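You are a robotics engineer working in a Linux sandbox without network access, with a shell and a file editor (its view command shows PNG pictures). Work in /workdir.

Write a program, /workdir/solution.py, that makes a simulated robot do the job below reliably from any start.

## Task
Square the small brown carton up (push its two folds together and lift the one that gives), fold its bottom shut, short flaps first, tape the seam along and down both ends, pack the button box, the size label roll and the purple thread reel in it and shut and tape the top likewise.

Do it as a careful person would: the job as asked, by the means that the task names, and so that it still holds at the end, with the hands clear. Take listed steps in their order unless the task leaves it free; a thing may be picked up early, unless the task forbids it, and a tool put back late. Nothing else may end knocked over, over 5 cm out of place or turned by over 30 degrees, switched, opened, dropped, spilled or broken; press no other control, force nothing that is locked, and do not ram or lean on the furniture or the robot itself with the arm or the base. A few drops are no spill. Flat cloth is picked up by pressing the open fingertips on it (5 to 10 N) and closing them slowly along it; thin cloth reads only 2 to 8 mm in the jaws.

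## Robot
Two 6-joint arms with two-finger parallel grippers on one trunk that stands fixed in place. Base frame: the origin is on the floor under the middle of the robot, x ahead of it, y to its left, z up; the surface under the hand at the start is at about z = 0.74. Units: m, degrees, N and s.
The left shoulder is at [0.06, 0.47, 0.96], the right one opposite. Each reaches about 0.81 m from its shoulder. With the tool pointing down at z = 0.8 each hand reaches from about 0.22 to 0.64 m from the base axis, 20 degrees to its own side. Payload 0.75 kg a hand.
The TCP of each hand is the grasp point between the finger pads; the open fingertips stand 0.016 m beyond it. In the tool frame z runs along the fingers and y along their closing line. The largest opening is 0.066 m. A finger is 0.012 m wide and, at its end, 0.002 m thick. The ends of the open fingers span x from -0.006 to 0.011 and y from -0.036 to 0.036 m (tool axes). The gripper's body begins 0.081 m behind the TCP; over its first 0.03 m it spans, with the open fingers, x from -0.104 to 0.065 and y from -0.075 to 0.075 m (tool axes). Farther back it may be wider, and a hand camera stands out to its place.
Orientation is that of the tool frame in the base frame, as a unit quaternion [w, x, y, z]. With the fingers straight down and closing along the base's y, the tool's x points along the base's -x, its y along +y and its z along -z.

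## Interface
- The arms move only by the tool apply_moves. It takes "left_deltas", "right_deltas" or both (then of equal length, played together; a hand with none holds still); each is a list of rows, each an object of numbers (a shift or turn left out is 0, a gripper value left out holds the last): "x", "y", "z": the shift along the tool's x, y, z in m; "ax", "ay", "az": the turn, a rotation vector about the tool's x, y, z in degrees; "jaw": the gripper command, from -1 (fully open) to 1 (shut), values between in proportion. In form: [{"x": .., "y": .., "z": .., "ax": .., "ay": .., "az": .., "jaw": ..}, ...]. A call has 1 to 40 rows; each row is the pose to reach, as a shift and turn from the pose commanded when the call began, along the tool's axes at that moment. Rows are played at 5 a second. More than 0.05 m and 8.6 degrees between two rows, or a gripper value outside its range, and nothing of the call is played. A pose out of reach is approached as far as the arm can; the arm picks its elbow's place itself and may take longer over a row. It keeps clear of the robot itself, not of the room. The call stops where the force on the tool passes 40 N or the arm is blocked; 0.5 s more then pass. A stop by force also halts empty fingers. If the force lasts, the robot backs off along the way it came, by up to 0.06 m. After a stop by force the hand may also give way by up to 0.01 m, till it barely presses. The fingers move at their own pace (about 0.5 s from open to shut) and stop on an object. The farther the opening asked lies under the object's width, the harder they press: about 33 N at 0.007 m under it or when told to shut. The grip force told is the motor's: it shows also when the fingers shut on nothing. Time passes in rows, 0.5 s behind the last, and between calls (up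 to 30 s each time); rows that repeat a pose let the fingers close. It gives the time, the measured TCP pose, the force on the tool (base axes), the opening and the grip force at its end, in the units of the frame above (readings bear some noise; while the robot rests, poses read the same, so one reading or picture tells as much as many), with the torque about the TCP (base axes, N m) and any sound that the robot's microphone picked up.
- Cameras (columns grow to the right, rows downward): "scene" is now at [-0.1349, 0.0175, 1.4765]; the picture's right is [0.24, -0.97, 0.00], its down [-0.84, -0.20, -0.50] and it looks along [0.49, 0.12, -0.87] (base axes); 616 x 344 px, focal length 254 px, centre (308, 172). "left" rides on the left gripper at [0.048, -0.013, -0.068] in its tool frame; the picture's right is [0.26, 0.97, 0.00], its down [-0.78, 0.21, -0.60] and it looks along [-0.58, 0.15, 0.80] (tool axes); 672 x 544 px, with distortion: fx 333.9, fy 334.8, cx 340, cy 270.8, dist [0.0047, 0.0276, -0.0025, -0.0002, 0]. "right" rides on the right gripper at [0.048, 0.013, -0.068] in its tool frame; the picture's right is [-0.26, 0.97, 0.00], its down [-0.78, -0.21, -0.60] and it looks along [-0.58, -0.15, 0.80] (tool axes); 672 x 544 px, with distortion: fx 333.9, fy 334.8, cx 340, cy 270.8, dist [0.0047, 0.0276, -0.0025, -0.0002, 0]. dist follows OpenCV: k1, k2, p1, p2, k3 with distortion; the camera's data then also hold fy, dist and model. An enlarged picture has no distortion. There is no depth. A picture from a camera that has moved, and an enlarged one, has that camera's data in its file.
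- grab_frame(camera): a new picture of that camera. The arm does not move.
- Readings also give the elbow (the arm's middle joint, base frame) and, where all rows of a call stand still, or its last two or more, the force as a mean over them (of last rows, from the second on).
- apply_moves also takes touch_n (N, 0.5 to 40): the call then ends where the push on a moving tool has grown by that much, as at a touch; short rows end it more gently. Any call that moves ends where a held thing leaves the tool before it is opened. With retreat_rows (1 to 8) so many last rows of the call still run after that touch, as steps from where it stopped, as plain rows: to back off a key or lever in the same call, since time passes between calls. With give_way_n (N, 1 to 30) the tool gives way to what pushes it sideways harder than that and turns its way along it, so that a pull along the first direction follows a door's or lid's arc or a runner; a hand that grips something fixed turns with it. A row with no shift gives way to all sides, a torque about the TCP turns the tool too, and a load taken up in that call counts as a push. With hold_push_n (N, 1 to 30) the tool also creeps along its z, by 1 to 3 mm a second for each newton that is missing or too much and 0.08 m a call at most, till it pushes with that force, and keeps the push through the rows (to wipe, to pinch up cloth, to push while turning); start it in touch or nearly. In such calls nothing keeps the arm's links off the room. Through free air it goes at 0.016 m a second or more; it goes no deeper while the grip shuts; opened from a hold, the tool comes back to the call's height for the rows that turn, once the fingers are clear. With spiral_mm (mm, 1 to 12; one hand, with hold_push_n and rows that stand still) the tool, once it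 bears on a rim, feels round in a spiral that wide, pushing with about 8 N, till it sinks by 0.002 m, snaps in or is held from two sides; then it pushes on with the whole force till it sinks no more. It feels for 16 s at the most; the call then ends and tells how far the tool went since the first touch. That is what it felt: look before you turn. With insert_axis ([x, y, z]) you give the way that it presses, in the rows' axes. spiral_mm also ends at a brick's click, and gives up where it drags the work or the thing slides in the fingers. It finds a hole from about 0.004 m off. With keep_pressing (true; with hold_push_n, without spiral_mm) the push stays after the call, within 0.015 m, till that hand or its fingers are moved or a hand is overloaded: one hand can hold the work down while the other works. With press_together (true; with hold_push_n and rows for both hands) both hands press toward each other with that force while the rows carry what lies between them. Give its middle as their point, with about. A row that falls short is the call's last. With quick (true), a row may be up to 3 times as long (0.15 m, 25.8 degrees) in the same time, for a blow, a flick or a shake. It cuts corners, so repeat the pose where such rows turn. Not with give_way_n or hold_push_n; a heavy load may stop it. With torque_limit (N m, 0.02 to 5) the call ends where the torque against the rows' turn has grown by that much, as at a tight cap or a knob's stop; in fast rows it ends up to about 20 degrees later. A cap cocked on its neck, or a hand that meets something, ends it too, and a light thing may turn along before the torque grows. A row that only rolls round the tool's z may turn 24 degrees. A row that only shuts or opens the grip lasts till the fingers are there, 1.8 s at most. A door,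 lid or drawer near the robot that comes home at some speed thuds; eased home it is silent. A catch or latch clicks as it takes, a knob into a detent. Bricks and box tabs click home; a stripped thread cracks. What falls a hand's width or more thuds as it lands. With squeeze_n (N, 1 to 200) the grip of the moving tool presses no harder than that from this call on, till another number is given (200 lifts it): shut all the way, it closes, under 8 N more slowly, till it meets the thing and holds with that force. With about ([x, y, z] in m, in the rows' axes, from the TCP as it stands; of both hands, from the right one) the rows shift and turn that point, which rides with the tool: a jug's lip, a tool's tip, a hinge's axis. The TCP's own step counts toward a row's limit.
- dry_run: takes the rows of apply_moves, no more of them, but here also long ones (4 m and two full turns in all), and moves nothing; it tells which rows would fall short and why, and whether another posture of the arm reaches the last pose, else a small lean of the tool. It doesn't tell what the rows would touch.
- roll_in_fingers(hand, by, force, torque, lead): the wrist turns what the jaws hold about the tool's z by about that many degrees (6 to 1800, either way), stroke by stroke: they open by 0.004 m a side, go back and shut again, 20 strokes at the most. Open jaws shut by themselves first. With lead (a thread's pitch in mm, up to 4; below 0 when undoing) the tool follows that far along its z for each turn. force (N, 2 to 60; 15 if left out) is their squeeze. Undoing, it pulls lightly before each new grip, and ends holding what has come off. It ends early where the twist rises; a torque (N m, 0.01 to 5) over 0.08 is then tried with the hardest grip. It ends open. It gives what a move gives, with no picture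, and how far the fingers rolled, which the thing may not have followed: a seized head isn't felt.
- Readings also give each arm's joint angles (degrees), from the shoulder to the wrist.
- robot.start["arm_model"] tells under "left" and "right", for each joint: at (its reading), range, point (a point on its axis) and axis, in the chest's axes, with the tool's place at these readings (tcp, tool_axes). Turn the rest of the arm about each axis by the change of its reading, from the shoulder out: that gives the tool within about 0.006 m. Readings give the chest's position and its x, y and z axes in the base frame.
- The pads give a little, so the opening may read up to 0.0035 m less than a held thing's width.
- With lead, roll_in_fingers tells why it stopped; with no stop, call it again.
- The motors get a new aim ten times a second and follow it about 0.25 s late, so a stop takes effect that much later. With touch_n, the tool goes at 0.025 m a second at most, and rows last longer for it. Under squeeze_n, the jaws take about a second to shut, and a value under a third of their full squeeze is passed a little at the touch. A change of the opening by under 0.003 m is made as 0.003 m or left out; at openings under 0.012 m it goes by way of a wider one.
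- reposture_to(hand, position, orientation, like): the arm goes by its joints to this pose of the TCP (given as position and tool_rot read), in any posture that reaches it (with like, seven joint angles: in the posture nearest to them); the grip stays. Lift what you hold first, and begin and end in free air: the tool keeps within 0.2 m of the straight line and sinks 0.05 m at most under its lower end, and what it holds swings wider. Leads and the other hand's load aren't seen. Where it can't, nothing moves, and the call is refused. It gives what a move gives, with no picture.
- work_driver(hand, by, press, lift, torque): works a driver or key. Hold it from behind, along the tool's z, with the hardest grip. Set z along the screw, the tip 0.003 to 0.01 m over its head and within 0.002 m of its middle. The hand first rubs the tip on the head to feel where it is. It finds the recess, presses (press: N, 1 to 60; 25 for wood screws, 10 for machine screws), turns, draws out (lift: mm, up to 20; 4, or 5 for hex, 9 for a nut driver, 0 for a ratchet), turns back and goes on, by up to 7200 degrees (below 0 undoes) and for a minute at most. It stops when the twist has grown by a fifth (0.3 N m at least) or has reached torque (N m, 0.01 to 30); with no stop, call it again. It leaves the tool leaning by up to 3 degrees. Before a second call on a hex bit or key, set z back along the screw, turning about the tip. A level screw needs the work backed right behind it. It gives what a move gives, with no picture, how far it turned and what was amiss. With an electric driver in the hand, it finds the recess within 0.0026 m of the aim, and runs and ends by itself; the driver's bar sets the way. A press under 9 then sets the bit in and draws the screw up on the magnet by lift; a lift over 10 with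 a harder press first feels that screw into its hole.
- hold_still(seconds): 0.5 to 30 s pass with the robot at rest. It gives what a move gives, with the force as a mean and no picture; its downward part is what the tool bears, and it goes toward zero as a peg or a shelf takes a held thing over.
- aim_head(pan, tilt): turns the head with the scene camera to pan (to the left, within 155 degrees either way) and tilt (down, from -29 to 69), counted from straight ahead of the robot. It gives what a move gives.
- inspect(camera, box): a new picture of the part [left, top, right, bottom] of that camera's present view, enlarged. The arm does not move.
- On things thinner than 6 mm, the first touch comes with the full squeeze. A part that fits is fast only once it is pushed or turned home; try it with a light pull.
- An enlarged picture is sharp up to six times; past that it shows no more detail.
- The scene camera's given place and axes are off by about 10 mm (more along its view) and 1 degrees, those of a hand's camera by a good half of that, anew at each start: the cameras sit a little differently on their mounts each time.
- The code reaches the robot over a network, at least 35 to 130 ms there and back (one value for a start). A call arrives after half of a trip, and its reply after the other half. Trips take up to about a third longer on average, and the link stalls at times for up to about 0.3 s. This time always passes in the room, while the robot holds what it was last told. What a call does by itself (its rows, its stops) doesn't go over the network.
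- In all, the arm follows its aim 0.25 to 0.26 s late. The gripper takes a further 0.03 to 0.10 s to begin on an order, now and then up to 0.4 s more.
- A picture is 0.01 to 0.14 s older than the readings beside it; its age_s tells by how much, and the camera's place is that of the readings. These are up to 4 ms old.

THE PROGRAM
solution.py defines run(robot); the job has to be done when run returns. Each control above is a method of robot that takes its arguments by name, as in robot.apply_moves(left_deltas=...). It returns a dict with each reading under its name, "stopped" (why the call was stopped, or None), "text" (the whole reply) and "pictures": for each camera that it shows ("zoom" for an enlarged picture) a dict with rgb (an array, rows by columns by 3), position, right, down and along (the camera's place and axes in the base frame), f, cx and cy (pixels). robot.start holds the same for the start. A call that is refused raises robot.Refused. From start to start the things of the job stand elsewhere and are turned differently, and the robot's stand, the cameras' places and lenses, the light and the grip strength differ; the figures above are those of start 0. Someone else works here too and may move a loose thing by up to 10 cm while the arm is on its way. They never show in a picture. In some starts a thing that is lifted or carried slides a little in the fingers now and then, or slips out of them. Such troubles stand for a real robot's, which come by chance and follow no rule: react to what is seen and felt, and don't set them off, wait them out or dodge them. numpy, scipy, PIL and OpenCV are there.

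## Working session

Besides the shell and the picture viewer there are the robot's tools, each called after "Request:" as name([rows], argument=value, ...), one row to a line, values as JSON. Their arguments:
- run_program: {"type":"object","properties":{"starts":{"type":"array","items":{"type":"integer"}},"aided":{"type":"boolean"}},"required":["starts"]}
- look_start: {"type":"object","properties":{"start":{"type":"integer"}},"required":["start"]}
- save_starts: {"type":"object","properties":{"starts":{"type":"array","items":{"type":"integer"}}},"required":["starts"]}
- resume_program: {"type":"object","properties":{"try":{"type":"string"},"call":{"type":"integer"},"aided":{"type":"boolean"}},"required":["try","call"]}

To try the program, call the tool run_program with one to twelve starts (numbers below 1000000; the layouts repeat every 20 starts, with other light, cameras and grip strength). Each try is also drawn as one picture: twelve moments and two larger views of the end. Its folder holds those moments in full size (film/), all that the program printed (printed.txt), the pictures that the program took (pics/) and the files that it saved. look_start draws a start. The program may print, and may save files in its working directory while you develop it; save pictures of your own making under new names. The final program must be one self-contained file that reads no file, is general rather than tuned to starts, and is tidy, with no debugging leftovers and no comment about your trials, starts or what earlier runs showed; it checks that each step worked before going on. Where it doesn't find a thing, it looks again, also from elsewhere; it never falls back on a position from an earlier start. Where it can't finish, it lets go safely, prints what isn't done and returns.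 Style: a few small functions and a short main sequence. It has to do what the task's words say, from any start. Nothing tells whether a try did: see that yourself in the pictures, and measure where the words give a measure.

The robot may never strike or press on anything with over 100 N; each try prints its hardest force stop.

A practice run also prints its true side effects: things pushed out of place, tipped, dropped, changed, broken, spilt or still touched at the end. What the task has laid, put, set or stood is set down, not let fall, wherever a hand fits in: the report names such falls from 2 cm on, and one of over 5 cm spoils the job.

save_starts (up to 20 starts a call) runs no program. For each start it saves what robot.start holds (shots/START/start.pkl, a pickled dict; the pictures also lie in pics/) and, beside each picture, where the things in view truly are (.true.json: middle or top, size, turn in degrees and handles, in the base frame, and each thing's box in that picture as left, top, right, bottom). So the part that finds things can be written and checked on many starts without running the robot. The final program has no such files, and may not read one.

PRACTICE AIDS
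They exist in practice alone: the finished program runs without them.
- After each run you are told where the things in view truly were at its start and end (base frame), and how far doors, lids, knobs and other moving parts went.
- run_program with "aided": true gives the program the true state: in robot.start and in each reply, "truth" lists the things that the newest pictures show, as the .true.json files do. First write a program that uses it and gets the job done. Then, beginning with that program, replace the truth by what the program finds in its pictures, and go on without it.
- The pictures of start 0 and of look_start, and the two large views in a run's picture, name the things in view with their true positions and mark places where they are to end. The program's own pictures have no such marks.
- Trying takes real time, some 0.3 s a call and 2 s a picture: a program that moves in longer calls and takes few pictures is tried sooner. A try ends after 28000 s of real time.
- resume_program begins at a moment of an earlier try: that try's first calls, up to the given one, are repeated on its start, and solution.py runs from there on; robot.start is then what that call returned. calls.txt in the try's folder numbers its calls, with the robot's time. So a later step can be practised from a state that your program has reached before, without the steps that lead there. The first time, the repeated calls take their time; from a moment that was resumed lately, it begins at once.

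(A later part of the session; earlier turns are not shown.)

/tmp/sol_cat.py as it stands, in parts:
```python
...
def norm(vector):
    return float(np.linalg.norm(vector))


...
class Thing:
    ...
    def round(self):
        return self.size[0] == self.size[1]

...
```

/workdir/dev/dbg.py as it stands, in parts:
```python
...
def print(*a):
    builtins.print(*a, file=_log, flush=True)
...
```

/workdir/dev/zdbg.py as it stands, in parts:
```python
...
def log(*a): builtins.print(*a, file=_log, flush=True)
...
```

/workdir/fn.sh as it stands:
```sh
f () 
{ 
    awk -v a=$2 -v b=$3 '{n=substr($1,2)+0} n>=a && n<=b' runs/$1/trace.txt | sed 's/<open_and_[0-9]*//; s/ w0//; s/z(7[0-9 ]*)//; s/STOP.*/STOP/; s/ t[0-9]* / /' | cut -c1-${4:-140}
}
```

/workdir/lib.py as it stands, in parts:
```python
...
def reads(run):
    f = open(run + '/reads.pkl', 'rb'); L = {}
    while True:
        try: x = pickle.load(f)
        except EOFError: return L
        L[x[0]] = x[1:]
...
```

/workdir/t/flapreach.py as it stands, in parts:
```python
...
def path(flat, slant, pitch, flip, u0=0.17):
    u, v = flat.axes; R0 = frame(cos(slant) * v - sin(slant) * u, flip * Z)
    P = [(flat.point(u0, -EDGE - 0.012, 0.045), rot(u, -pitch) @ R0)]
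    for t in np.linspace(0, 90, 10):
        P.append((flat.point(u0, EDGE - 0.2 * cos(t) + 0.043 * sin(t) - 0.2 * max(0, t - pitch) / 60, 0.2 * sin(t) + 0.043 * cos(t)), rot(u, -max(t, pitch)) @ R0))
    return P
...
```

View /tmp/m.png

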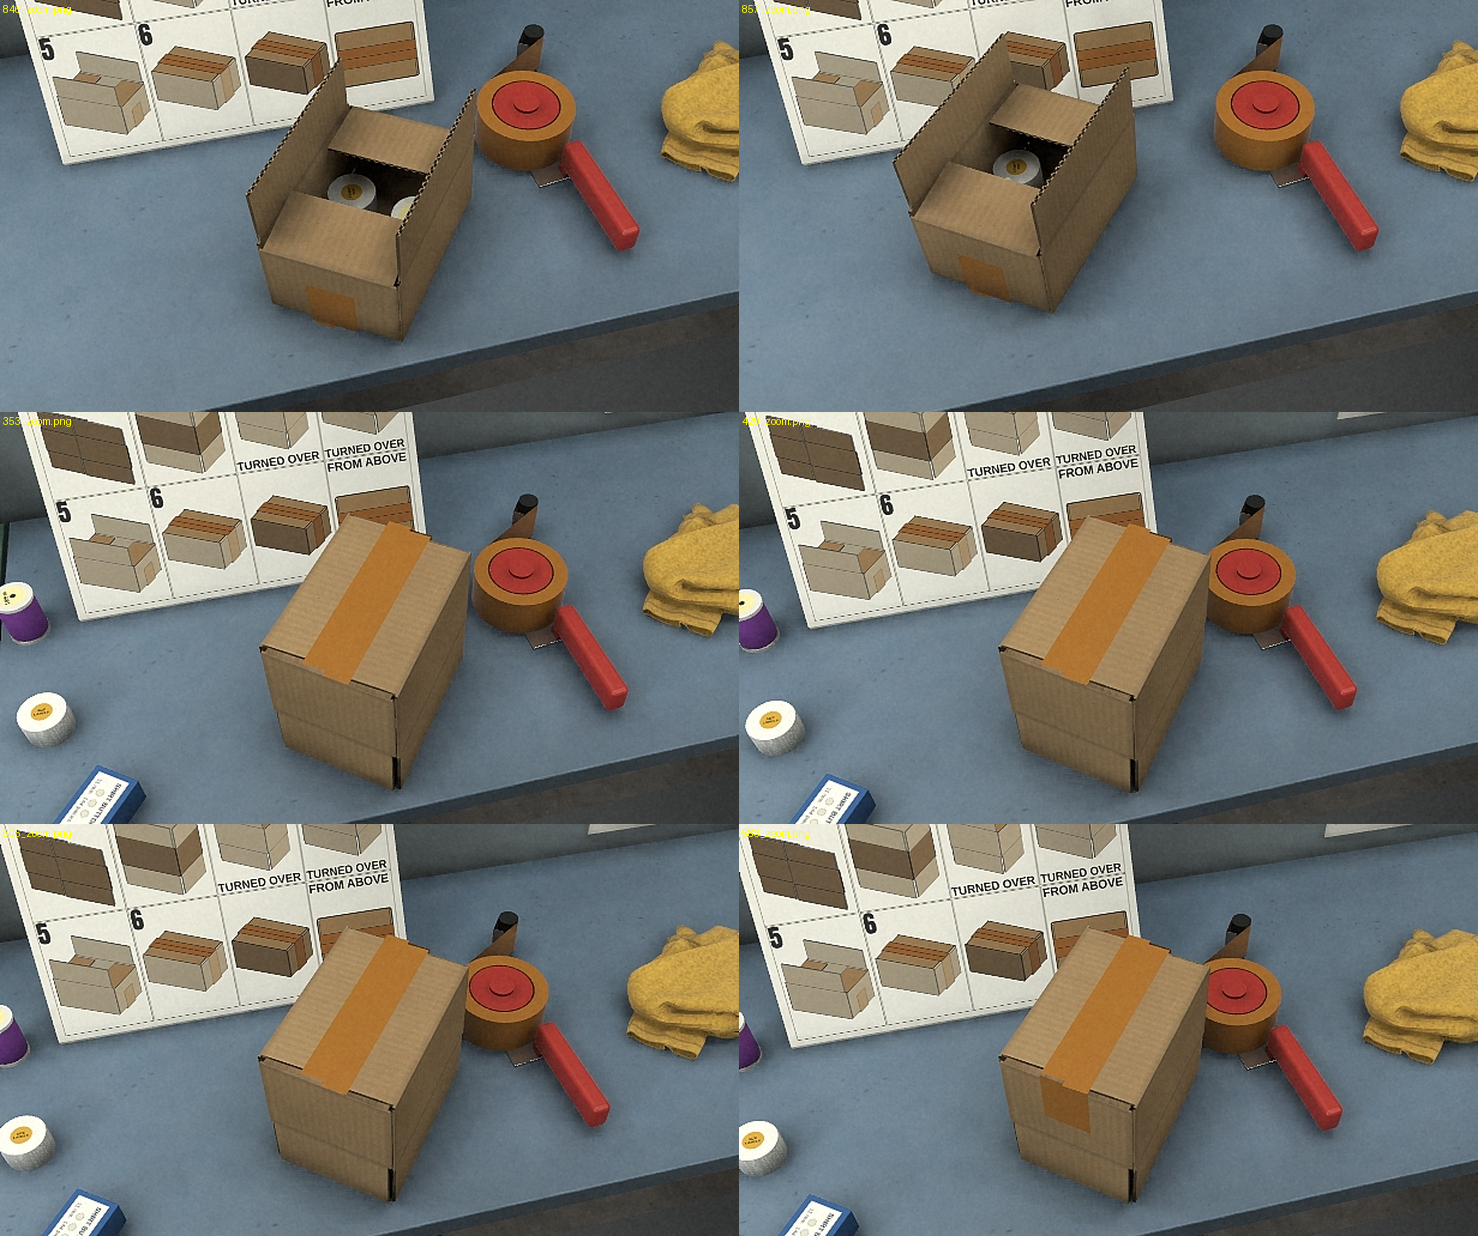

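```bash
cd /workdir && ./tp.sh 091_start7 350 361 | cut -c1-200; echo; ./tp.sh 091_start7 423 434 | cut -c1-200; echo; ./tp.sh 091_start7 497 509 | cut -c1-200; cat tp.sh; cat t/box2.py
```

```text
#352 at(-110 5 6) cmd(-115 5) true(-123 5 16) F(-5 -12 -10) rr 
#354 at(-129 16 8) cmd(-132 8) true(-141 13 5) F(1 -16 -8)  
#355 at(-133 15 -22) cmd(-135 -24) true(-144 11 -25) F(0 2 0)  
#356 at(-99 14 -26) cmd(-88 -24) true(-113 10 -30) F(-1 17 -3)  (449 -69 854) y144 t90
#357 at(-94 12 -27) cmd(-77 -26) true(-112 11 -34) F(-2 17 -3)  
#358 at(-91 14 -35) cmd(-72 -35) true(-112 11 -44) F(-3 17 -2) snap 
#359 at(-91 15 -46) cmd(-69 -48) true(-112 11 -56) F(-4 5 2)  (450 -69 854) y144 t90
#360 at(-149 5 60) cmd(-150 60) true(-175 6 59) F(-3 -13 -13)  

#425 at(-110 4 5) cmd(-115 5) true(-124 -15 9) F(-6 -11 -10) rr (453 -78 854) y143 t90
#427 at(-131 11 7) cmd(-132 8) true(-138 -10 1) F(1 -16 -8)  
#428 at(-133 12 -23) cmd(-133 -24) true(-140 -11 -30) F(1 1 0)  
#429 at(-101 11 -26) cmd(-88 -24) true(-114 -11 -37) F(-2 17 -2)  (454 -78 854) y143 t90
#430 at(-97 12 -28) cmd(-79 -26) true(-113 -11 -40) F(-3 17 -2)  
#431 at(-95 12 -37) cmd(-75 -35) true(-113 -11 -51) F(-4 17 -2) snap 
#432 at(-95 12 -47) cmd(-73 -48) true(-112 -10 -60) F(-5 5 2)  
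#433 at(-151 2 59) cmd(-150 60) true(-178 -19 52) F(-3 -11 -12)  

#499 at(-114 6 8) cmd(-115 5) true(-129 -9 18) F(-5 -10 -9) rr 
#501 at(-131 13 10) cmd(-132 8) true(-141 -2 4) F(0 -16 -7)  
#502 at(-132 13 -19) cmd(-133 -24) true(-141 -3 -25) F(0 2 0)  
#503 at(-101 13 -23) cmd(-88 -24) true(-112 -2 -30) F(-1 17 -2)  
#504 at(-97 14 -25) cmd(-79 -26) true(-113 -1 -35) F(-3 17 -2)  
#505 at(-95 14 -35) cmd(-75 -35) true(-113 -3 -46) F(-2 15 -2)  
#506 at(-94 14 -44) cmd(-73 -48) true(-111 -1 -55) F(-5 3 2) rsnap 
#507 at(-151 3 61) cmd(-150 60) true(-176 -10 57) F(-2 -12 -12)  (458 -85 854) y143 t90
#!/bin/bash
# tape trace: run first last
d=$(ls -d /workdir/runs/$1* | tail -1)
awk -v a=$2 -v b=$3 '{n=substr($1,2)+0} n>=a && n<=b' $d/trace.txt | python3 -c "
import sys,re
L=sys.stdin.read().split('\n'); box=''
for i,l in enumerate(L):
    m=re.search(r'\|\| (\([^)]*\) y\S+ t\S+)',l)
    if m: box=m.group(1)
    h=re.search(r'HEARD (.*)',l); h=h.group(1).replace('rip','r').replace(', ','') if h else ''
    if ' roll' in l and i+1<len(L) and 'ROLLER at' in L[i+1]:
        t=re.search(r'true(\([^)]*\))',l); f=re.search(r'F\([^)]*\)',l)
        print(L[i+1].replace('ROLLER ',''), 'true'+t.group(1) if t else '', f.group(0), h, box); box=''
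    elif h or 'STOP' in l: print(l.split()[0], l.split()[2][:12], h, 'STOP' if 'STOP' in l else '')
"
import sys,re; sys.path.insert(0,'/workdir')
from lib import *
S=module(); globals().update(vars(S))
rng=np.random.default_rng(0)
for run in sys.argv[1:]:
    run=glob.glob('/workdir/runs/'+run+'*')[0]; R=reads(run)
    pics=sorted(glob.glob(run+'/pics/*_zoom.png'), key=lambda f:int(f.split('/')[-1].split('_')[0])); ins=[n for n in R if R[n][2]=='inspect']
    for l in open(run+'/trace.txt'):
        if 'see_box' not in l: continue
        n=int(l.split()[0][1:]); r,T,name,ce,cg,lo,ro=R[n]
        v=View(load(pics[ins.index(n)]),ce,cg); votes=box_votes(v)
        c=(np.array(T['c']['centre'])+T['c back wall']['centre'])/2; yaw=T['c']['yaw']; ang=T['c left wall']['now']
        if ang<60: continue
        up='top' if c[2]<0.82 else 'bottom'; fl=lambda k:T.get('c %s %s flap'%(k,up),{}).get('now',0)
        if up=='top': ang=180-ang
        sh=(fl('left'),fl('right')); lg=(fl('front'),fl('back'))
        if abs(wrap(yaw+33))>90: yaw-=180; sh=sh[::-1]; lg=lg[::-1]
        if up=='top': lg=lg[::-1]
        g=Box(at_height(c,TABLE)+[*rng.normal(0,.008,2),0],yaw+rng.normal(0,4),ang,RIM_ON_FLAPS if up=='bottom' else RIM_ON_BOTTOM,lg,tuple(90*(k>60) for k in sh))
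        out='#%d true %.0f %s %s'%(n,ang,np.round(lg),np.round(sh))
        for free in (None,'angle','long_flaps'):
            f=max((fit_box(v,votes,replace(g,angle=g.angle+d*(free=='angle')),free) for d in (-15,0,15)[:3 if free=='angle' else 1]),key=lambda b:v.support(b.solids(),votes))
            out+=' | %s %.1f %s'%(np.round(1000*(f.middle-c)[:2]),f.yaw-yaw,np.round(getattr(f,free)) if free else '%.2f'%v.share(f.solids(),v.card))
        print(out)
```

```bash
cd /workdir && cat > t/near.py <<'EOF'
import sys, re, glob, os
# near-end passes: est/true roller at each call and whether the tape showed
for d in sorted(sum([glob.glob('runs/%s*' % a) for a in sys.argv[1:]], [])):
    if not os.path.exists(d + '/trace.txt'): continue
    shows = re.findall(r'TAPE (ran|shows) (\w+)', open(d + '/log.txt').read())
    res = []
    for i, (k, v) in enumerate(shows):
        if k == 'ran' and v == 'True': res.append(shows[i + 1][1] if i + 1 < len(shows) and shows[i + 1][0] == 'shows' else '?')
    passes, cur = [], None
    L = open(d + '/trace.txt').read().split('\n')
    for i, l in enumerate(L):
        if '<tape_near' in l:
            m = re.search(r'ROLLER est\((.*?)\) true\((.*?)\)', l); c = re.search(r'cmd\((.*?)\)', L[i + 1]); a = re.search(r'at\((.*?)\)', L[i + 1])
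            h = re.search(r'HEARD (.*)', l)
            if cur is None: cur = [l.split()[0]]; passes.append(cur)
            if m and c:
                t = m.group(2).split(); cur.append('%s>%s[%s %s %s]%s' % (c.group(1).split()[0], a.group(1).split()[0], *t, ''.join(w[0] for w in h.group(1).split(', ')) if h else ''))
            else: cur.append('-')
        elif 'ROLLER at' not in l: cur = None
    for p, r in zip(passes, res): print(d[5:], r[0], p[0], ' '.join(p[2:-1]))
EOF
python3 t/near.py 089 090 091
```

```text
089_start1 T #516 -132>-126[-135 6 6] -138>-133[-143 8 -26] -88>-99[-113 7 -30] -77>-94[-113 8 -35]r -72>-92[-111 9 -43]rs -70>-84[-112 9 -55]
089_start1 T #892 -132>-124[-138 -2 8] -140>-131[-145 0 -22] -88>-96[-113 0 -27] -74>-82[-113 3 -30]r -66>-81[-113 3 -38] -66>-78[-112 7 -51]rsr
089_start12 T #416 -132>-131[-131 7 5] -133>-133[-132 7 -26] -88>-104[-113 6 -35] -82>-98[-112 5 -40]r -76>-98[-112 5 -49]s -76>-98[-111 5 -59]
089_start12 F #847 -132>-127[-132 -14 7] -137>-132[-136 -16 -23] -88>-100[-114 -16 -32] -78>-95[-115 -14 -39]s -73>-95[-114 -13 -46] -73>-96[-115 -13 -59]
089_start12 F #921 -132>-130[-134 -12 4] -134>-132[-135 -13 -24] -88>-101[-115 -15 -34] -79>-96[-113 -14 -40]s -74>-95[-116 -14 -48] -73>-95[-115 -14 -59]
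089_start12 F #1039 -132>-128[-134 -14 8] -136>-133[-137 -12 -23] -88>-101[-115 -12 -32] -79>-95[-114 -13 -39]s -73>-95[-114 -12 -45] -73>-95[-114 -11 -57]
089_start12 T #1114 -132>-127[-131 1 6] -137>-133[-134 1 -24] -88>-101[-112 5 -36]r -79>-97[-112 7 -39]r -75>-97[-114 8 -46] -75>-98[-113 8 -60]sr
089_start13 F #446 -132>-131[44 -101 7] -133>-132[43 -101 -25] -88>-90[80 -100 -25] -68>-70[98 -100 -26] -66>-65[102 -101 -30] -66>-65[104 -105 -41]
089_start13 F #757 -132>-113[43 -56 24] -151>-124[37 -56 16]s -88>-82[50 -23 -2] -66>-69[54 -11 -1] -66>-68[49 -9 -10] -66>-62[50 -3 -25]
089_start5 T #292 -132>-129[-114 3 7] -135>-130[-115 2 -22] -88>-102[-112 1 -39]r -80>-94[-112 0 -39] -72>-86[-112 -1 -47] -66>-80[-113 -2 -59]
089_start7 T #742 -132>-130[-143 1 5] -134>-134[-144 0 -24] -88>-100[-112 1 -28] -78>-95[-112 2 -33] -73>-93[-111 6 -42]rs -71>-92[-110 5 -54]
090_start2 F #276 -132>-130[-141 -16 3] -134>-132[-143 -18 -28] -88>-99[-114 -17 -32] -77>-93[-113 -20 -37] -71>-90[-113 -20 -48]s -68>-90[-113 -18 -59]
090_start2 T #350 -132>-129[-140 -7 1] -135>-132[-142 -6 -28] -88>-100[-114 -7 -31] -78>-95[-114 -9 -35]r -73>-91[-112 -10 -44]rs -69>-90[-112 -12 -57]
091_start10 T #272 -132>-129[-141 -2 5] -135>-132[-143 -1 -27] -88>-101[-112 -2 -30] -79>-97[-114 -4 -35]r -75>-94[-114 -3 -43]r -72>-93[-113 -3 -54]
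091_start10 T #604 -132>-127[-139 5 5] -137>-133[-144 4 -24] -88>-100[-113 5 -30] -78>-98[-113 4 -32]r -76>-96[-113 7 -39]r -74>-95[-112 10 -54]sr
091_start13 F #341 -132>-129[-121 -19 4] -135>-132[-125 -19 -28] -88>-103[-112 -17 -42] -81>-95[-113 -16 -44] -73>-87[-115 -14 -53] -66>-79[-113 -13 -65]
091_start13 T #490 -132>-129[-122 -10 6] -135>-131[-124 -11 -26] -88>-103[-113 -9 -36]r -81>-94[-112 -10 -40]rs -72>-85[-112 -9 -47] -66>-82[-113 -7 -60]
091_start6 T #242 -132>-129[-127 5 7] -135>-133[-131 6 -25] -88>-105[-110 7 -28]r -83>-104[-112 6 -33] -82>-103[-110 8 -40]r -81>-102[-112 7 -55]
091_start6 T #564 -132>-127[-125 0 6] -137>-132[-130 -2 -26] -88>-110[-113 1 -29]r -88>-110[-114 1 -32] -88>-110[-114 1 -40]r -88>-110[-112 3 -53]sr
091_start7 F #281 -132>-131[-147 -2 4] -133>-133[-147 0 -26] -88>-97[-113 -3 -31] -75>-90[-112 1 -38] -68>-87[-113 0 -47]s -66>-87[-112 2 -59]
091_start7 F #353 -132>-129[-141 13 5] -135>-133[-144 11 -25] -88>-99[-113 10 -30] -77>-94[-112 11 -34] -72>-91[-112 11 -44]s -69>-91[-112 11 -56]
091_start7 F #426 -132>-131[-138 -10 1] -133>-133[-140 -11 -30] -88>-101[-114 -11 -37] -79>-97[-113 -11 -40] -75>-95[-113 -11 -51]s -73>-95[-112 -10 -60]
091_start7 T #500 -132>-131[-141 -2 4] -133>-132[-141 -3 -25] -88>-101[-112 -2 -30] -79>-97[-113 -1 -35] -75>-95[-113 -3 -46] -73>-94[-111 -1 -55]rs
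091_start9 T #286 -132>-129[-148 -10 3] -135>-133[-150 -8 -27] -88>-95[-113 -8 -30] -73>-88[-112 -9 -35]r -66>-85[-114 -9 -47]s -66>-84[-112 -5 -56]
091_start9 T #650 -132>-127[-145 -11 8] -137>-132[-149 -9 -25] -88>-94[-115 -10 -28] -72>-88[-116 -10 -35]r -66>-83[-115 -3 -47]s -66>-82[-113 -2 -55]
```

```bash
cd /workdir && grep -c DROPPED runs/0[89]*/log.txt | grep -v ":0"; grep -h -B3 DROPPED runs/0[89]*/log.txt | grep -v "box #\|true" | cut -c1-120 | head -40; head -40 runs/091_start12/log.txt | cut -c1-220
```

```text
runs/082_start33/log.txt:1
runs/087_start45/log.txt:1
runs/089_start12/log.txt:3
runs/089_start7/log.txt:1
runs/091_start6/log.txt:1
runs/091_start9/log.txt:1
    TAPE ran False
  #787 heard thud
  #787 STOP stopped in row 14 (right hand): the held thing left the tool; the commanded pose is now the measured one
  #787 DROPPED something slipped out of the fingers
--
    the tape gun (363 -506) 2 err (0 -1)
  #820 heard thud
  #820 STOP stopped in row 6 (right hand): the held thing left the tool; the commanded pose is now the measured one
  #820 DROPPED something slipped out of the fingers
--
    the button box (554 -6) 62 err (11 1)
  #692 STOP stopped in row 6 (right hand): the held thing left the tool; the commanded pose is now the measured one
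  #692 DROPPED something slipped out of the fingers
--
    GRIP True -7 -11
  #936 heard thud
  #936 STOP stopped in row 5 (right hand): the held thing left the tool; the commanded pose is now the measured one
  #936 DROPPED something slipped out of the fingers
--
    TAPE shows False
  #977 STOP stopped in row 8 (right hand): the held thing left the tool; the commanded pose is now the measured one
  #977 DROPPED something slipped out of the fingers
--
    drag
  #476 STOP stopped in row 7 (right hand): the held thing left the tool; the commanded pose is now the measured one
  #476 DROPPED something slipped out of the fingers
--
    the button box (372 50) 27 err (3 0)
    the label roll (503 132) -47 err (5 1)
  #343 STOP stopped in row 1 (left hand): the held thing left the tool; the commanded pose is now the measured one
  #343 DROPPED something slipped out of the fingers
--
    the label roll (292 88) -47 err (-1 -3)
    MOVED the label roll
  #487 DROPPED the label roll is not where it was
== 0 survey #0 t=0
     true (387 -248 742) yaw -98.0 tilt 0 z [0.74, 0.743];baw=178.0 lw=2.0
== 1 calibrate #7 t=10
    cal 9 9 (20 9 -6) [-0.6  0.   0.3] L [ 1.3  0.1 -0.2 -4.9 -2.   0. ] R [ 0.2  0.2  0.4 -1.4 -2.7  0. ]
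     true (387 -248 742) yaw -98.0 tilt 0 z [0.74, 0.743];baw=178.0 lw=2.0
== 2 find_everything #38 t=50
    the tape gun (381 -584) 5 err (10 -1)
    the button box (338 22) 14 err (10 2)
    the thread reel (529 -56) -1 err (9 1)
    the label roll (376 -62) 76 err (9 1)
     true (387 -248 742) yaw -98.0 tilt 0 z [0.74, 0.743];baw=178.0 lw=2.0
== 3 make_room #45 t=53
    Flat (395 -248) yaw -98.1 err (8 0) -0.1
    the thread reel (484 14) 9 err (10 1)
    the label roll (546 -49) -9 err (12 1)
     true (387 -248 742) yaw -98.0 tilt 0 z [0.74, 0.743];baw=178.0 lw=2.0
== 4 open_and_stand #94 t=145
    Flat (394 -248) yaw -98.1 err (7 0) -0.1
    drag
    Flat (416 -166) yaw -90.7 err (8 0) 0.3
  #117 SHORT left hand out of reach, approached as far as the arm can: row 1 (row 1: the arm would meet the robot's body; short by 0.01 m and 0.0 degrees)
  #129 SHORT left hand out of reach, approached as far as the arm can: row 1 (row 1: the arm would meet the robot's body; short by 0.006 m and 1.0 degrees)
  #131 SHORT left hand out of reach, approached as far as the arm can: row 1 (row 1: the arm would meet the robot's body; short by 0.01 m and 1.0 degrees)
  #132 SHORT left hand out of reach, approached as far as the arm can: row 2 (row 2: the arm would meet the robot's body; short by 0.004 m and 0.0 degrees)
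  #133 SHORT left hand out of reach, approached as far as the arm can: row 4 (row 4: the arm would meet the robot's body; short by 0.003 m and 0.0 degrees)
  #134 SHORT left hand out of reach, approached as far as the arm can: row 1 (row 1: the arm would meet the robot's body; short by 0.007 m and 0.0 degrees)
  #135 SHORT left hand out of reach, approached as far as the arm can: row 1 (row 1: the arm would meet the robot's body; short by 0.006 m and 0.0 degrees)
    opened 6 tilt -2 (412 -153 742) y-94 t0 z(740 744) 
    Flat (418 -153) yaw -94.3 err (6 0) -0.3
    Flat (337 -539) yaw -37.7 err (65 -52) -3.7
  #150 heard thud
  #152 STOP stopped in row 1 (right hand): the force on the tool passed its limit at 53 N (the readings are from after the stop); th
    drag
FAILED Failed('the carton was lost from sight') see_flat:823 < g:1692 < drag_into_reach:902 < open_and_stand:994 < run_steps:1684
     true (-255 -384 10) yaw -154.0 tilt 180 z [0.008, 0.012];baw=177.1 lw=2.9
```

```bash
cd /workdir && grep -h "creep" runs/0{87,88,89,90,91}*/trace.txt | awk '{print}' | wc -l; for d in runs/0{87,89,91}*; do echo -n "$(basename $d): "; grep "creep" $d/trace.txt | sed 's/.*|L \(([^)]*)\) e\(([^)]*)\).*/\1\2/' | awk 'NR%6==0' | tr '\n' ' '; grep -h "opened" $d/log.txt | awk '{printf "%s ", $2}'; echo; done
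```

```text
150
087_start42: 
087_start44: (319 -124 755)(-4 -1 1) 49 17 
087_start45: (312 -134 752)(0 0 0) (313 -142 750)(-1 0 -1) 50 18 53 18 
087_start47: (318 21 753)(-1 1 -1) (325 24 754)(0 0 0) (351 33 756)(0 0 0) (369 54 753)(0 0 1) (361 53 755)(0 0 1) (364 55 763)(0 -1 1) 48 20 12 29 23 26 6 
087_start48: (315 -123 753)(0 0 -1) 48 16 
087_start53: (327 -171 754)(-1 0 -1) 50 18 
089_start1: (318 -135 751)(-2 0 0) 49 19 
089_start12: (310 -177 766)(0 0 1) (322 -178 756)(0 -1 0) 6 48 16 
089_start13: (321 -180 749)(-3 4 -1) 48 17 
089_start2: (328 -36 750)(-1 -1 0) 45 16 
089_start5: (303 -136 756)(-1 -1 1) 52 18 
089_start7: (318 22 753)(-1 0 0) 49 18 
091_start10: (317 -126 751)(0 0 0) 50 18 
091_start12: (298 -183 778)(-9 -6 22) 6 
091_start13: (320 -170 750)(-1 0 1) 48 18 
091_start6: (370 -129 751)(-2 -1 -1) 49 18 
091_start7: (318 23 753)(-1 0 -1) 50 18 
091_start9: (331 -27 748)(0 0 0) 50 16 
```

```bash
cd /workdir && cat lib.py | head -60; cat t/goods.py; for d in runs/0{87,89,91}*; do echo "$(basename $d): "; grep -n "set_down" $d/trace.txt | grep -B1 "grip.*set_down" | grep "touch" | cut -c1-120; done
```

```text
"""offline helpers: loads src/*.py as one module"""
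import glob, json, pickle, numpy as np, cv2, types, sys
def source(extra=()):
    return '\n'.join(open(f).read() for f in sorted(glob.glob('/workdir/src/*.py')) + list(extra))
def module(extra=()):
    m = types.ModuleType('sol'); sys.modules['sol'] = m
    open('/tmp/sol_cat.py', 'w').write(source(extra))
    exec(compile(source(extra), '/tmp/sol_cat.py', 'exec'), m.__dict__); return m
def load(f):
    p = json.load(open(f.replace('.png', '.json'))); p['rgb'] = cv2.imread(f)[:, :, ::-1].copy(); return p
def reads(run):
    f = open(run + '/reads.pkl', 'rb'); L = {}
    while True:
        try: x = pickle.load(f)
        except EOFError: return L
        L[x[0]] = x[1:]
def draw(view, solids, colour=(0, 255, 0), im=None):
    im = np.ascontiguousarray(np.asarray(view.picture['rgb'])[:, :, ::-1]) if im is None else im
    for s in solids: cv2.polylines(im, [cv2.convexHull((16 * view.project(s)).astype(np.int32))], True, colour, 1, cv2.LINE_AA, 4)
    return im
def grid(ims, cols, scale=1.0, out='/tmp/m.png'):
    ims = [cv2.resize(i, None, fx=scale, fy=scale, interpolation=cv2.INTER_AREA) for i in ims]
    h = max(i.shape[0] for i in ims); w = max(i.shape[1] for i in ims)
    W = np.zeros((h * ((len(ims) + cols - 1) // cols), w * cols, 3), np.uint8)
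    for k, i in enumerate(ims): W[k // cols * h:k // cols * h + i.shape[0], k % cols * w:k % cols * w + i.shape[1]] = i
    cv2.imwrite(out, W)
np.set_printoptions(suppress=True, linewidth=200, precision=4)
"""true moves of the goods and other things: t/goods.py RUN"""
import sys; sys.path.insert(0,'/workdir'); from lib import *
for d in sorted(sum((glob.glob('/workdir/runs/%s*'%a) for a in sys.argv[1:]),[])):
    L=reads(d); T={int(l.split()[0][1:]):l.split()[2] for l in open(d+'/trace.txt') if 'ROLLER at' not in l}; last={}; print(d[14:])
    for n,x in L.items():
        for t in x[0].get('truth') or []:
            nm=t['name']
            if nm.startswith('small brown') or 'knob' in nm or 'tension' in nm or 'gun' in nm: continue
            c=np.array(t['centre'])
            if nm in last and np.linalg.norm(c-last[nm][1])>0.004 and (c[2]<0.775 or 'leaflet' in nm): print('  #%d..%d'%(last[nm][0],n),T.get(n,'')[:22],nm[-10:],(1000*last[nm][1]).round().astype(int),'->',(1000*c).round().astype(int),'tilt',t.get('tilt'))
            if nm not in last or np.linalg.norm(c-last[nm][1])>0.004: last[nm]=[n,c]
            last[nm][0]=n
087_start42: 
087_start44: 
087_start45: 
087_start47: 
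087_start48: 
087_start53: 
089_start1: 
089_start12: 
536:#500 t1194 set_down1480<set_aside1516 |L (545 9 816) e(0 -1 36) F(-5 5 0) w41 STOP touch
626:#590 t1349 set_down1480<set_aside1516 |L (544 6 759) e(-1 -4 7) F(0 0 -2) w48 STOP touch
755:#719 t1594 set_down1480<put_in1554 |R (391 -75 801) e(2 7 26) F(-8 -7 1) w47 || (432 -72 790) y-35 t90 z(742 838) ba
089_start13: 
69:#69 t93 set_down1480<set_aside1516 |L (309 4 809) e(4 -6 29) F(-4 7 0) w40 STOP touch
089_start2: 
089_start5: 
089_start7: 
091_start10: 
091_start12: 
091_start13: 
67:#67 t90 set_down1488<set_aside1524 |L (309 4 808) e(4 -6 28) F(-2 8 0) w40 STOP touch
091_start6: 
091_start7: 
091_start9: 
```

```bash
cd /workdir && . ./fn.sh; f 089_start12 480 510 150 | grep -v ROLLER; f 089_start12 585 596 150;  f 089_start12 680 725 150; python3 t/goods.py 089_start12
```

```text
#480 travel344<pick_up1464 |L (485 13 962) e(0 3 -11) F(-14 12 -4) w66
#481 pick_up1465<set_aside1513 |L (486 8 833) e(-2 1 -9) F(0 -2 4) w66
#482 settle332<pick_up1466 |L (487 9 836) e(-1 2 -6) F(-14 12 0) w66
#483 settle332<pick_up1466 |L (490 7 844) e(2 0 2) F(-14 14 -1) w66
#484 settle332<pick_up1466 |L (489 9 839) e(1 2 -3) F(16 -13 -2) w66
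#485 settle332<pick_up1466 |L (489 9 840) e(1 2 -2) F(5 -5 -3) w66
#486 look390<has_moved815
#487 pick_up1467<set_aside1513 |L (488 8 787) e(0 1 5) F(1 -1 3) w66
#488 grip249<take254 |L (488 7 785) e(0 0 3) F(7 -6 5) w41
#489 pick_up1470<set_aside1513 |L (487 9 829) e(-1 2 -3) F(1 -1 -6) w41
#490 set_aside1514<pack1567 |L (488 9 863) e(0 2 -4) F(1 -1 -6) w41
#491 travel344<set_aside1515 |L (543 16 855) e(0 4 -11) F(-14 13 0) w41
#492 set_down1476<set_aside1516 |L (543 16 851) e(-2 6 -11) F(-12 11 1) w41
#493 settle332<set_down1477 |L (543 16 857) e(-2 6 -5) F(16 -14 -3) w41
#494 settle332<set_down1477 |L (541 16 859) e(-4 6 -3) F(16 -13 -2) w41
#495 settle332<set_down1477 |L (541 15 860) e(-4 5 -2) F(11 -8 -4) w41
#496 settle332<set_down1477 |L (539 15 861) e(-6 5 -1) F(-2 4 -5) w41
#497 set_down1478<set_aside1516 |L (542 12 843) e(-3 2 3) F(-12 12 0) w41
#498 set_down1480<set_aside1516 |L (544 10 819) e(-1 0 39) F(-4 4 0) w41 STOP
#499 set_down1480<set_aside1516 |L (544 10 816) e(-1 0 36) F(0 0 0) w41 STOP
#500 set_down1480<set_aside1516 |L (545 9 816) e(0 -1 36) F(-5 5 0) w41 STOP
#501 grip249<set_down1482 |L (543 11 811) e(-2 2 -5) F(3 -2 -5) w54
#502 set_down1483<set_aside1516 |L (541 11 860) e(-4 1 -2) F(0 -1 -5) w54
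#503 park349<withdraw364 |L (520 33 984) e(-25 23 -8) F(12 -12 2) w54
#504 travel344<park350 |L (266 363 1064) e(-4 3 4) F(3 -4 5) w54
#505 park354<withdraw364
#506 look390<locate802
#507 look390<see_box839
#508 look390<locate802
#509 look390<locate802
#510 look390<locate802
#585 settle332<set_down1477 |L (546 11 831) e(1 1 -3) F(17 -9 -4) w48
#586 settle332<set_down1477 |L (543 10 832) e(-2 0 -2) F(17 -11 -4) w48
#587 set_down1478<set_aside1516 |L (544 7 818) e(-1 -3 6) F(2 -1 3) w48
#588 set_down1480<set_aside1516 |L (541 8 758) e(-4 -2 6) F(6 -3 -4) w48 STOP
#589 set_down1480<set_aside1516 |L (543 7 762) e(-2 -3 10) F(3 -2 -1) w48 STOP
#590 set_down1480<set_aside1516 |L (544 6 759) e(-1 -4 7) F(0 0 -2) w48 STOP
#591 grip249<set_down1482 |L (544 7 759) e(0 0 0) F(-4 3 -3) w60
#592 set_down1483<set_aside1516 |L (546 12 838) e(1 2 4) F(1 -2 -5) w60
#593 park349<withdraw364 |L (546 13 974) e(1 3 0) F(-10 7 -5) w60
#594 travel344<park350 |L (265 362 1065) e(-5 2 5) F(4 -2 3) w60
#595 park354<withdraw364
#596 look390<locate802
#680 look390<locate802
#681 travel344<pick_up1464 |R (576 -149 998) e(0 -2 -17) F(-17 -9 -6) w66
#682 travel344<pick_up1464 |R (536 -18 945) e(0 -2 -19) F(-15 -12 -3) w66
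#683 pick_up1465<pack1571 |R (554 0 796) e(-5 -4 -20) F(-15 -12 1) w66
#684 settle332<pick_up1466 |R (555 0 805) e(-4 -4 -11) F(14 12 -4) w66
#685 settle332<pick_up1466 |R (553 -1 808) e(-6 -5 -8) F(-1 1 -6) w66
#686 settle332<pick_up1466 |R (553 -2 815) e(-7 -5 -1) F(2 2 -6) w66
#687 settle332<pick_up1466 |R (553 -1 815) e(-7 -5 -1) F(0 0 -4) w66
#688 look390<has_moved815
#689 pick_up1467<pack1571 |R (554 1 766) e(-5 -3 10) F(3 3 4) w66
#690 grip249<take254 |R (553 -1 761) e(-6 -4 5) F(0 0 2) w47
#691 pick_up1470<pack1571 |R (554 -1 807) e(-5 -5 1) F(15 13 -4) w47
#692 put_in1549<pack1572 |R (544 -13 898) e(-16 -17 -77) F(-11 -9 -2) STOP
#693 grip249<withdraw362 |R (544 -12 897) e(1 1 -1) F(9 8 -1) w66
#694 park349<withdraw364 |R (525 -31 987) e(-19 -18 -6) F(14 11 3) w66
#695 travel344<park350 |R (414 -494 1092) e(-5 -2 -2) F(8 -2 4) w66
#696 travel344<park350 |R (265 -540 1057) e(-5 0 -3) F(4 -1 3) w66
#697 park354<withdraw364
#698 look390<see_box839
#699 look390<locate802
#700 travel344<pick_up1464 |R (568 -138 1009) e(1 -1 -9) F(-7 -4 -2) w66
#701 travel344<pick_up1464 |R (520 -5 957) e(-3 0 -12) F(-16 -13 -5) w66
#702 pick_up1465<pack1571 |R (531 7 802) e(-7 0 -14) F(-16 -15 2) w66
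#703 settle332<pick_up1466 |R (540 4 813) e(2 -3 -3) F(-16 -15 0) w66
#704 settle332<pick_up1466 |R (539 5 814) e(1 -2 -2) F(-16 -15 0) w66
#705 settle332<pick_up1466 |R (539 7 817) e(1 0 1) F(-18 -16 0) w66
#706 look390<has_moved815
#707 pick_up1467<pack1571 |R (538 9 759) e(0 2 3) F(2 3 4) w66
#708 grip249<take254 |R (536 8 756) e(-2 1 0) F(-10 -10 3) w47
#709 pick_up1470<pack1571 |R (535 7 798) e(-3 0 -8) F(0 -1 -6) w47
#710 put_in1549<pack1572 |R (519 -10 960) e(-19 -17 -15) F(3 3 -4) w47
#711 travel344<put_in1550 |R (404 -129 966) e(-1 0 -9) F(11 9 0) w47
#712 look390<see_box839
#713 set_down1476<put_in1554 |R (380 -96 944) e(-2 -2 -8) F(1 1 3) w47
#714 settle332<set_down1477 |R (381 -95 949) e(-1 -1 -3) F(-8 -9 -5) w47
#715 settle332<set_down1477 |R (382 -94 952) e(0 0 0) F(-8 -10 -3) w47
#716 set_down1478<put_in1554 |R (389 -83 836) e(-1 -1 1) F(2 2 2) w47
#717 set_down1480<put_in1554 |R (388 -79 801) e(-1 3 26) F(-6 -6 0) w47 || (432 -72 790) y-34 t90  babof=90 fbof=90 lbof=90 lw=88 rbof=90 STOP
#718 set_down1480<put_in1554 |R (391 -76 801) e(1 6 26) F(-4 -4 0) w47 || (433 -72 790) y-35 t90  babof=90 fbof=90 lbof=90 lw=88 rbof=90 STOP
#719 set_down1480<put_in1554 |R (391 -75 801) e(2 7 26) F(-8 -7 1) w47 || (432 -72 790) y-35 t90  babof=90 fbof=90 lbof=90 lw=88 rbof=90 STOP
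#720 grip249<set_down1482 |R (392 -75 801) e(1 1 0) F(-2 -2 -2) w58 || (433 -72 790) y-35 t90  babof=90 fbof=90 lbof=90 lw=88 rbof=90
#721 set_down1483<put_in1554 |R (380 -94 953) e(-2 0 1) F(0 0 -5) w58
#722 park349<withdraw364 |R (380 -96 1001) e(-1 -2 2) F(-1 -1 -5) w58
#723 travel344<park350 |R (264 -538 1057) e(-6 2 -3) F(5 -1 4) w58
#724 park354<withdraw364
#725 look390<see_box839
089_start12
  #63..64 set_down1480<set_aside hread reel [474  12 830] -> [476   7 771] tilt 1
  #85..86 set_down1480<set_aside label roll [534 -51 815] -> [533 -51 755] tilt 1
  #137..138 lift_fold939<open_and_ label roll [533 -51 755] -> [535 -37 755] tilt 0
  #501..502 set_down1483<set_aside hread reel [534  12 793] -> [548  13 769] tilt 0
  #527..528 set_down1480<set_aside hread reel [506   7 831] -> [506   9 770] tilt 1
  #546..547 grip249<take254 hread reel [506   9 770] -> [501   9 769] tilt 1
  #587..588 set_down1480<set_aside label roll [535  10 818] -> [532  12 758] tilt 1
  #588..589 set_down1480<set_aside label roll [532  12 758] -> [534  11 762] tilt 1
  #590..591 grip249<set_down1482 label roll [534  11 762] -> [535  10 755] tilt 0
  #618..619 grip249<set_down1482 label roll [ 436 -116  777] -> [ 436 -120  762] tilt 0
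  #628..629 settle332<pick_up1466 label roll [ 436 -120  762] -> [ 439 -123  763] tilt 0
  #628..629 settle332<pick_up1466 hread reel [ 383 -161  777] -> [ 386 -162  774] tilt 5
  #645..646 grip249<set_down1482 button box [537   1 775] -> [537   2 756] tilt 0
  #671..672 set_down1480<set_aside button box [545  -5 816] -> [543  -7 756] tilt 0
  #689..690 grip249<take254 button box [543  -7 756] -> [539  -5 756] tilt 0
  #691..692 put_in1549<pack1572 button box [537  -8 799] -> [521  -4 756] tilt 0
  #719..720 grip249<set_down1482 button box [372 -88 802] -> [369 -87 763] tilt 0
  #732..733 bend_flap1100<fold_sho hread reel [ 386 -162  774] -> [ 387 -158  774] tilt 5
  #733..734 fold_shor1125<fold_sho button box [369 -87 763] -> [365 -85 763] tilt 0
  #738..739 crease1109<fold_shor11 label roll [ 439 -123  763] -> [ 434 -117  762] tilt 0
  #740..741 settle332<crease1110 button box [365 -85 763] -> [361 -84 763] tilt 0
  #746..747 crease1115<fold_shor11 button box [361 -84 763] -> [356 -82 763] tilt 0
  #746..747 crease1115<fold_shor11 label roll [ 434 -117  762] -> [ 430 -116  762] tilt 0
  #746..747 crease1115<fold_shor11 hread reel [ 382 -156  775] -> [ 377 -154  773] tilt 1
  #766..767 settle332<crease1110 button box [356 -82 763] -> [360 -85 763] tilt 0
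  #766..767 settle332<crease1110 label roll [ 430 -116  762] -> [ 434 -119  762] tilt 3
  #766..767 settle332<crease1110 hread reel [ 377 -154  773] -> [ 381 -158  773] tilt 0
  #767..768 grip249<crease1111 button box [360 -85 763] -> [356 -84 763] tilt 0
  #767..768 grip249<crease1111 hread reel [ 381 -158  773] -> [ 377 -157  773] tilt 0
  #770..771 crease1115<fold_shor11 button box [356 -84 763] -> [362 -87 763] tilt 0
  #770..771 crease1115<fold_shor11 label roll [ 434 -119  762] -> [ 437 -122  762] tilt 0
  #770..771 crease1115<fold_shor11 hread reel [ 377 -157  773] -> [ 382 -160  773] tilt 0
  #783..784 fold_long1153<fold_lon button box [362 -87 763] -> [358 -92 763] tilt 0
  #783..784 fold_long1153<fold_lon label roll [ 437 -122  762] -> [ 435 -126  762] tilt 0
  #783..784 fold_long1153<fold_lon hread reel [ 382 -160  773] -> [ 378 -164  773] tilt 0
  #793..794 fold_long1151<fold_lon button box [358 -92 763] -> [361 -88 763] tilt 0
  #794..795 fold_long1151<fold_lon button box [361 -88 763] -> [365 -94 763] tilt 0
  #794..795 fold_long1151<fold_lon label roll [ 435 -126  762] -> [ 440 -130  762] tilt 0
  #794..795 fold_long1151<fold_lon hread reel [ 378 -164  773] -> [ 382 -166  772] tilt 0
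  #796..797 fold_long1153<fold_lon button box [365 -94 763] -> [360 -88 763] tilt 0
  #796..797 fold_long1153<fold_lon label roll [ 440 -130  762] -> [ 436 -124  762] tilt 0
  #796..797 fold_long1153<fold_lon hread reel [ 382 -166  772] -> [ 378 -160  772] tilt 0
  #954..955 tidy_gun1272<tape1394 ow t-shirt [ 486 -807  763] -> [ 471 -799  762] tilt None
```

```bash
cd /workdir && cat > t/jumps.py <<'EOF'
"""things that moved with no hand near: t/jumps.py RUN..."""
import sys; sys.path.insert(0,'/workdir'); from lib import *
for d in sorted(sum((glob.glob('/workdir/runs/%s*'%a) for a in sys.argv[1:]),[])):
    try: L=reads(d); T={int(l.split()[0][1:]):l.split()[2] for l in open(d+'/trace.txt') if 'ROLLER at' not in l}
    except Exception: continue
    last={}; out=[]; hands={}
    for n,x in L.items():
        if 'left_position' in x[0]: hands[n]=np.array([x[0]['left_position'],x[0]['right_position']])
        for t in x[0].get('truth') or []:
            nm=t['name']
            if nm.startswith('small brown carton ') or 'knob' in nm or 'tension' in nm: continue
            c=np.array(t['centre'])
            if nm in last and np.linalg.norm((c-last[nm][1])[:2])>0.02 and abs(c[2]-last[nm][1][2])<0.004:
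                H=np.vstack([h for k,h in hands.items() if last[nm][0]-1<=k<=n] or [np.zeros(3)])
                near=min(np.linalg.norm(H-c,axis=1).min(),np.linalg.norm(H-last[nm][1],axis=1).min())
                if ('travel' in T.get(n,'') or near>0.16): out.append('  #%d..%d %s %s %s -> %s near %.2f'%(last[nm][0],n,T.get(n,'')[:26],nm[-10:],(1000*last[nm][1]).round().astype(int),(1000*c).round().astype(int),near))
            last[nm]=[n,c]
    print(d[14:],len(L)); print('\n'.join(out)) if out else 0
EOF
python3 t/jumps.py 077 079 082 087 089 091 2>&1 | cut -c1-150
```

```text
077_start0 202
  #83..84 stand_up917<open_and_928 own carton [ 432 -126  854] -> [ 400 -128  854] near 0.21
077_start12 239
  #101..102 stand_up917<open_and_928 own carton [ 431 -181  854] -> [ 404 -183  854] near 0.21
077_start17 106
077_start3 203
  #87..88 stand_up917<open_and_928 own carton [ 398 -144  854] -> [ 362 -147  854] near 0.21
079_start0 890
  #103..104 stand_up955<open_and_966 own carton [ 439 -126  854] -> [ 406 -129  854] near 0.21
  #387..388 travel341<put_in1473 button box [356  93 965] -> [ 380 -132  964] near 0.02
  #414..415 travel341<put_in1473 label roll [454  49 962] -> [ 388 -124  961] near 0.02
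079_start12 639
  #110..111 stand_up955<open_and_966 own carton [ 438 -182  854] -> [ 409 -186  854] near 0.21
  #427..428 travel341<put_in1473 hread reel [515 -14 948] -> [443 -82 950] near 0.02
  #453..454 travel341<set_aside1438 label roll [ 445 -133  762] -> [ 533 -185  764] near 0.18
  #454..455 travel341<set_aside1438 button box [501   8 843] -> [524   0 844] near 0.01
079_start17 615
  #88..89 stand_up955<open_and_966 own carton [ 441 -127  854] -> [ 417 -131  854] near 0.21
079_start3 642
  #89..90 stand_up955<open_and_966 own carton [ 398 -140  854] -> [ 364 -143  854] near 0.21
082_start21 537
  #41..42 drag_into893<open_and_965 on leaflet [ 610 -165  873] -> [ 633 -161  873] near 0.22
  #83..84 stand_up955<open_and_966 own carton [ 373 -118  854] -> [ 338 -121  854] near 0.22
  #346..347 travel341<set_aside1455 hread reel [533  99 853] -> [355  63 851] near 0.01
  #347..348 travel341<set_aside1455 hread reel [355  63 851] -> [293  58 850] near 0.02
  #372..373 travel341<put_in1490 hread reel [312 -37 957] -> [ 341 -101  956] near 0.03
  #373..374 travel341<put_in1490 hread reel [ 341 -101  956] -> [ 358 -145  955] near 0.03
082_start25 160
082_start27 148
082_start33 822
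  #44..45 travel341<set_aside1455 hread reel [393 -45 850] -> [299  14 847] near 0.01
  #68..69 travel341<set_aside1455 label roll [297 -42 835] -> [421 -18 832] near 0.01
087_start42 139
087_start44 638
  #43..44 drag_into897<open_and_985 on leaflet [ 603 -178  873] -> [ 626 -176  873] near 0.21
  #444..445 travel343<set_aside1475 hread reel [519  93 851] -> [352  85 853] near 0.01
  #445..446 travel343<set_aside1475 hread reel [352  85 853] -> [286  87 853] near 0.03
  #472..473 travel343<put_in1510 hread reel [340 -90 952] -> [ 350 -116  952] near 0.03
087_start45 835
087_start47 348
  #95..96 stand_up978<open_and_986 own carton [480 -56 811] -> [ 483 -115  815] near 0.17
087_start48 570
087_start53 566
  #46..47 travel343<set_aside1475 hread reel [320  -4 841] -> [298  14 842] near 0.03
  #342..343 let_up1278<tape_top1308 hread reel [297  15 769] -> [310  35 769] near 0.23
  #355..356 roll1283<tape_near1319 hread reel [325  45 769] -> [347  52 769] near 0.28
  #463..464 let_up1278<tape_seam1332 hread reel [350  54 769] -> [387  51 769] near 0.18
089_start1 923
  #57..58 drag892<drag_into907 on leaflet [ 610 -165  873] -> [ 638 -161  873] near 0.21
  #612..613 travel344<put_in1550 button box [280  37 972] -> [ 338 -148  970] near 0.02
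  #636..637 travel344<set_aside1515 hread reel [360  59 847] -> [291  56 848] near 0.03
089_start12 1144
  #549..550 travel344<put_in1550 hread reel [476 -17 937] -> [420 -75 938] near 0.04
089_start13 882
  #337..338 let_up1315<tape_top1345 hread reel [311  37 762] -> [311  65 762] near 0.25
  #444..445 roll1320<tape_top1348 hread reel [302  85 762] -> [314 105 762] near 0.30
  #639..640 let_up1315<tape_top1345 label roll [408 -10 755] -> [420   9 755] near 0.24
  #745..746 let_up1315<tape_top1345 label roll [420   9 755] -> [454  21 755] near 0.25
089_start2 596
089_start5 528
  #365..366 travel344<put_in1550 label roll [400  56 971] -> [ 346 -157  974] near 0.01
  #391..392 travel344<put_in1550 hread reel [479  25 955] -> [400 -75 952] near 0.03
089_start7 836
091_start10 636
  #373..374 travel344<set_aside1523 label roll [464  96 838] -> [318  82 835] near 0.01
  #374..375 travel344<set_aside1523 label roll [318  82 835] -> [278  87 835] near 0.02
  #425..426 travel344<set_aside1523 hread reel [351  76 848] -> [279  86 848] near 0.03
  #450..451 travel344<put_in1558 hread reel [271  43 950] -> [305  -4 952] near 0.03
  #452..453 travel344<put_in1558 hread reel [327 -75 958] -> [ 335 -109  959] near 0.03
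091_start12 171
091_start13 558
091_start6 596
  #434..435 travel344<put_in1558 label roll [359  77 968] -> [ 402 -124  968] near 0.01
091_start7 809
  #600..601 travel344<put_in1558 button box [294  63 968] -> [ 398 -118  970] near 0.02
  #627..628 travel344<set_aside1523 hread reel [592 255 847] -> [298  85 848] near 0.01
  #706..707 travel344<put_in1558 label roll [291  73 965] -> [ 403 -111  967] near 0.01
091_start9 681
  #358..359 travel344<set_aside1523 button box [339 153 840] -> [308 140 841] near 0.02
  #359..360 travel344<set_aside1523 button box [308 140 841] -> [292  85 838] near 0.02
  #440..441 travel344<put_in1558 hread reel [354 -92 954] -> [ 356 -112  954] near 0.03
  #465..466 travel344<set_aside1523 label roll [476 190 836] -> [354 119 835] near 0.01
  #466..467 travel344<set_aside1523 label roll [354 119 835] -> [295  94 835] near 0.02
  #504..505 travel344<put_in1558 label roll [285  80 967] -> [ 360 -107  969] near 0.02
```

```bash
cd /workdir && . ./fn.sh; f 091_start9 470 492 150; python3 - <<'EOF'
import sys; sys.path.insert(0,'/workdir'); from lib import *
L=reads('/workdir/runs/091_start9')
for n in range(468,495):
    for t in L[n][0].get('truth') or []:
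        if 'label roll' in t['name']: print(n, t['centre'], t.get('tilt'))
EOF
```

```text
#470 settle332<set_down1485 |L (304 85 834) e(-1 0 0) F(-2 6 -1) w48
#471 set_down1486<set_aside1524 |L (305 84 814) e(0 -1 2) F(1 -1 4) w48
#472 set_down1488<set_aside1524 |L (305 85 754) e(0 0 2) F(1 -2 4) w48
#473 grip249<set_down1490 |L (304 85 753) e(-1 0 1) F(1 0 4) w60
#474 set_down1491<set_aside1524 |L (304 84 834) e(-1 -1 0) F(0 0 -5) w60
#475 park349<withdraw364 |L (305 80 972) e(0 -5 -2) F(0 -1 -6) w60
#476 travel344<park350 |L (269 359 1061) e(-1 -1 1) F(4 -4 2) w60
#477 look390<locate802
#478 look390<see_box839
#479 look390<locate802
#480 travel344<pick_up1472 |R (427 -80 1024) e(-1 -1 -10) F(-13 -14 -8) w66
#481 travel344<pick_up1472 |R (287 77 960) e(-2 -3 -11) F(-7 -19 -6) w66
#482 pick_up1473<pack1579 |R (291 86 805) e(-1 -2 -9) F(1 2 3) w66
#483 settle332<pick_up1474 |R (290 85 807) e(-2 -2 -7) F(-5 -12 0) w66
#484 settle332<pick_up1474 |R (291 86 812) e(-1 -1 -2) F(-8 -16 -1) w66
#485 settle332<pick_up1474 |R (293 88 818) e(1 0 4) F(-8 -20 0) w66
#486 settle332<pick_up1474 |R (293 88 812) e(1 0 -2) F(1 4 1) w66
#487 look390<has_moved815
#488 park349<withdraw364 |R (290 81 947) e(-2 -7 -7) F(0 0 -6) w66
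#489 travel344<park350 |R (456 -359 1081) e(0 0 -4) F(11 3 6) w66
#490 travel344<park350 |R (268 -541 1059) e(-2 -1 -1) F(6 -1 5) w66
#491 look390<see_box839
#492 look390<locate802
468 [0.294, 0.095, 0.829] 3
469 [0.292, 0.092, 0.834] 3
470 [0.292, 0.091, 0.836] 3
471 [0.293, 0.089, 0.816] 3
472 [0.293, 0.091, 0.756] 3
473 [0.293, 0.091, 0.755] 0
474 [0.293, 0.091, 0.755] 0
475 [0.293, 0.091, 0.755] 0
476 [0.293, 0.091, 0.755] 0
477 [0.293, 0.091, 0.755] 0
478 [0.293, 0.091, 0.755] 0
479 [0.293, 0.091, 0.755] 0
480 [0.293, 0.091, 0.755] 0
481 [0.293, 0.091, 0.755] 0
482 [0.293, 0.091, 0.755] 0
483 [0.293, 0.091, 0.755] 0
484 [0.293, 0.091, 0.755] 0
485 [0.293, 0.091, 0.755] 0
486 [0.293, 0.091, 0.755] 0
487 [0.293, 0.091, 0.755] 0
488 [0.293, 0.091, 0.755] 0
489 [0.293, 0.091, 0.755] 0
490 [0.293, 0.091, 0.755] 0
491 [0.293, 0.091, 0.755] 0
492 [0.293, 0.091, 0.755] 0
493 [0.293, 0.091, 0.755] 0
494 [0.293, 0.091, 0.755] 0
```

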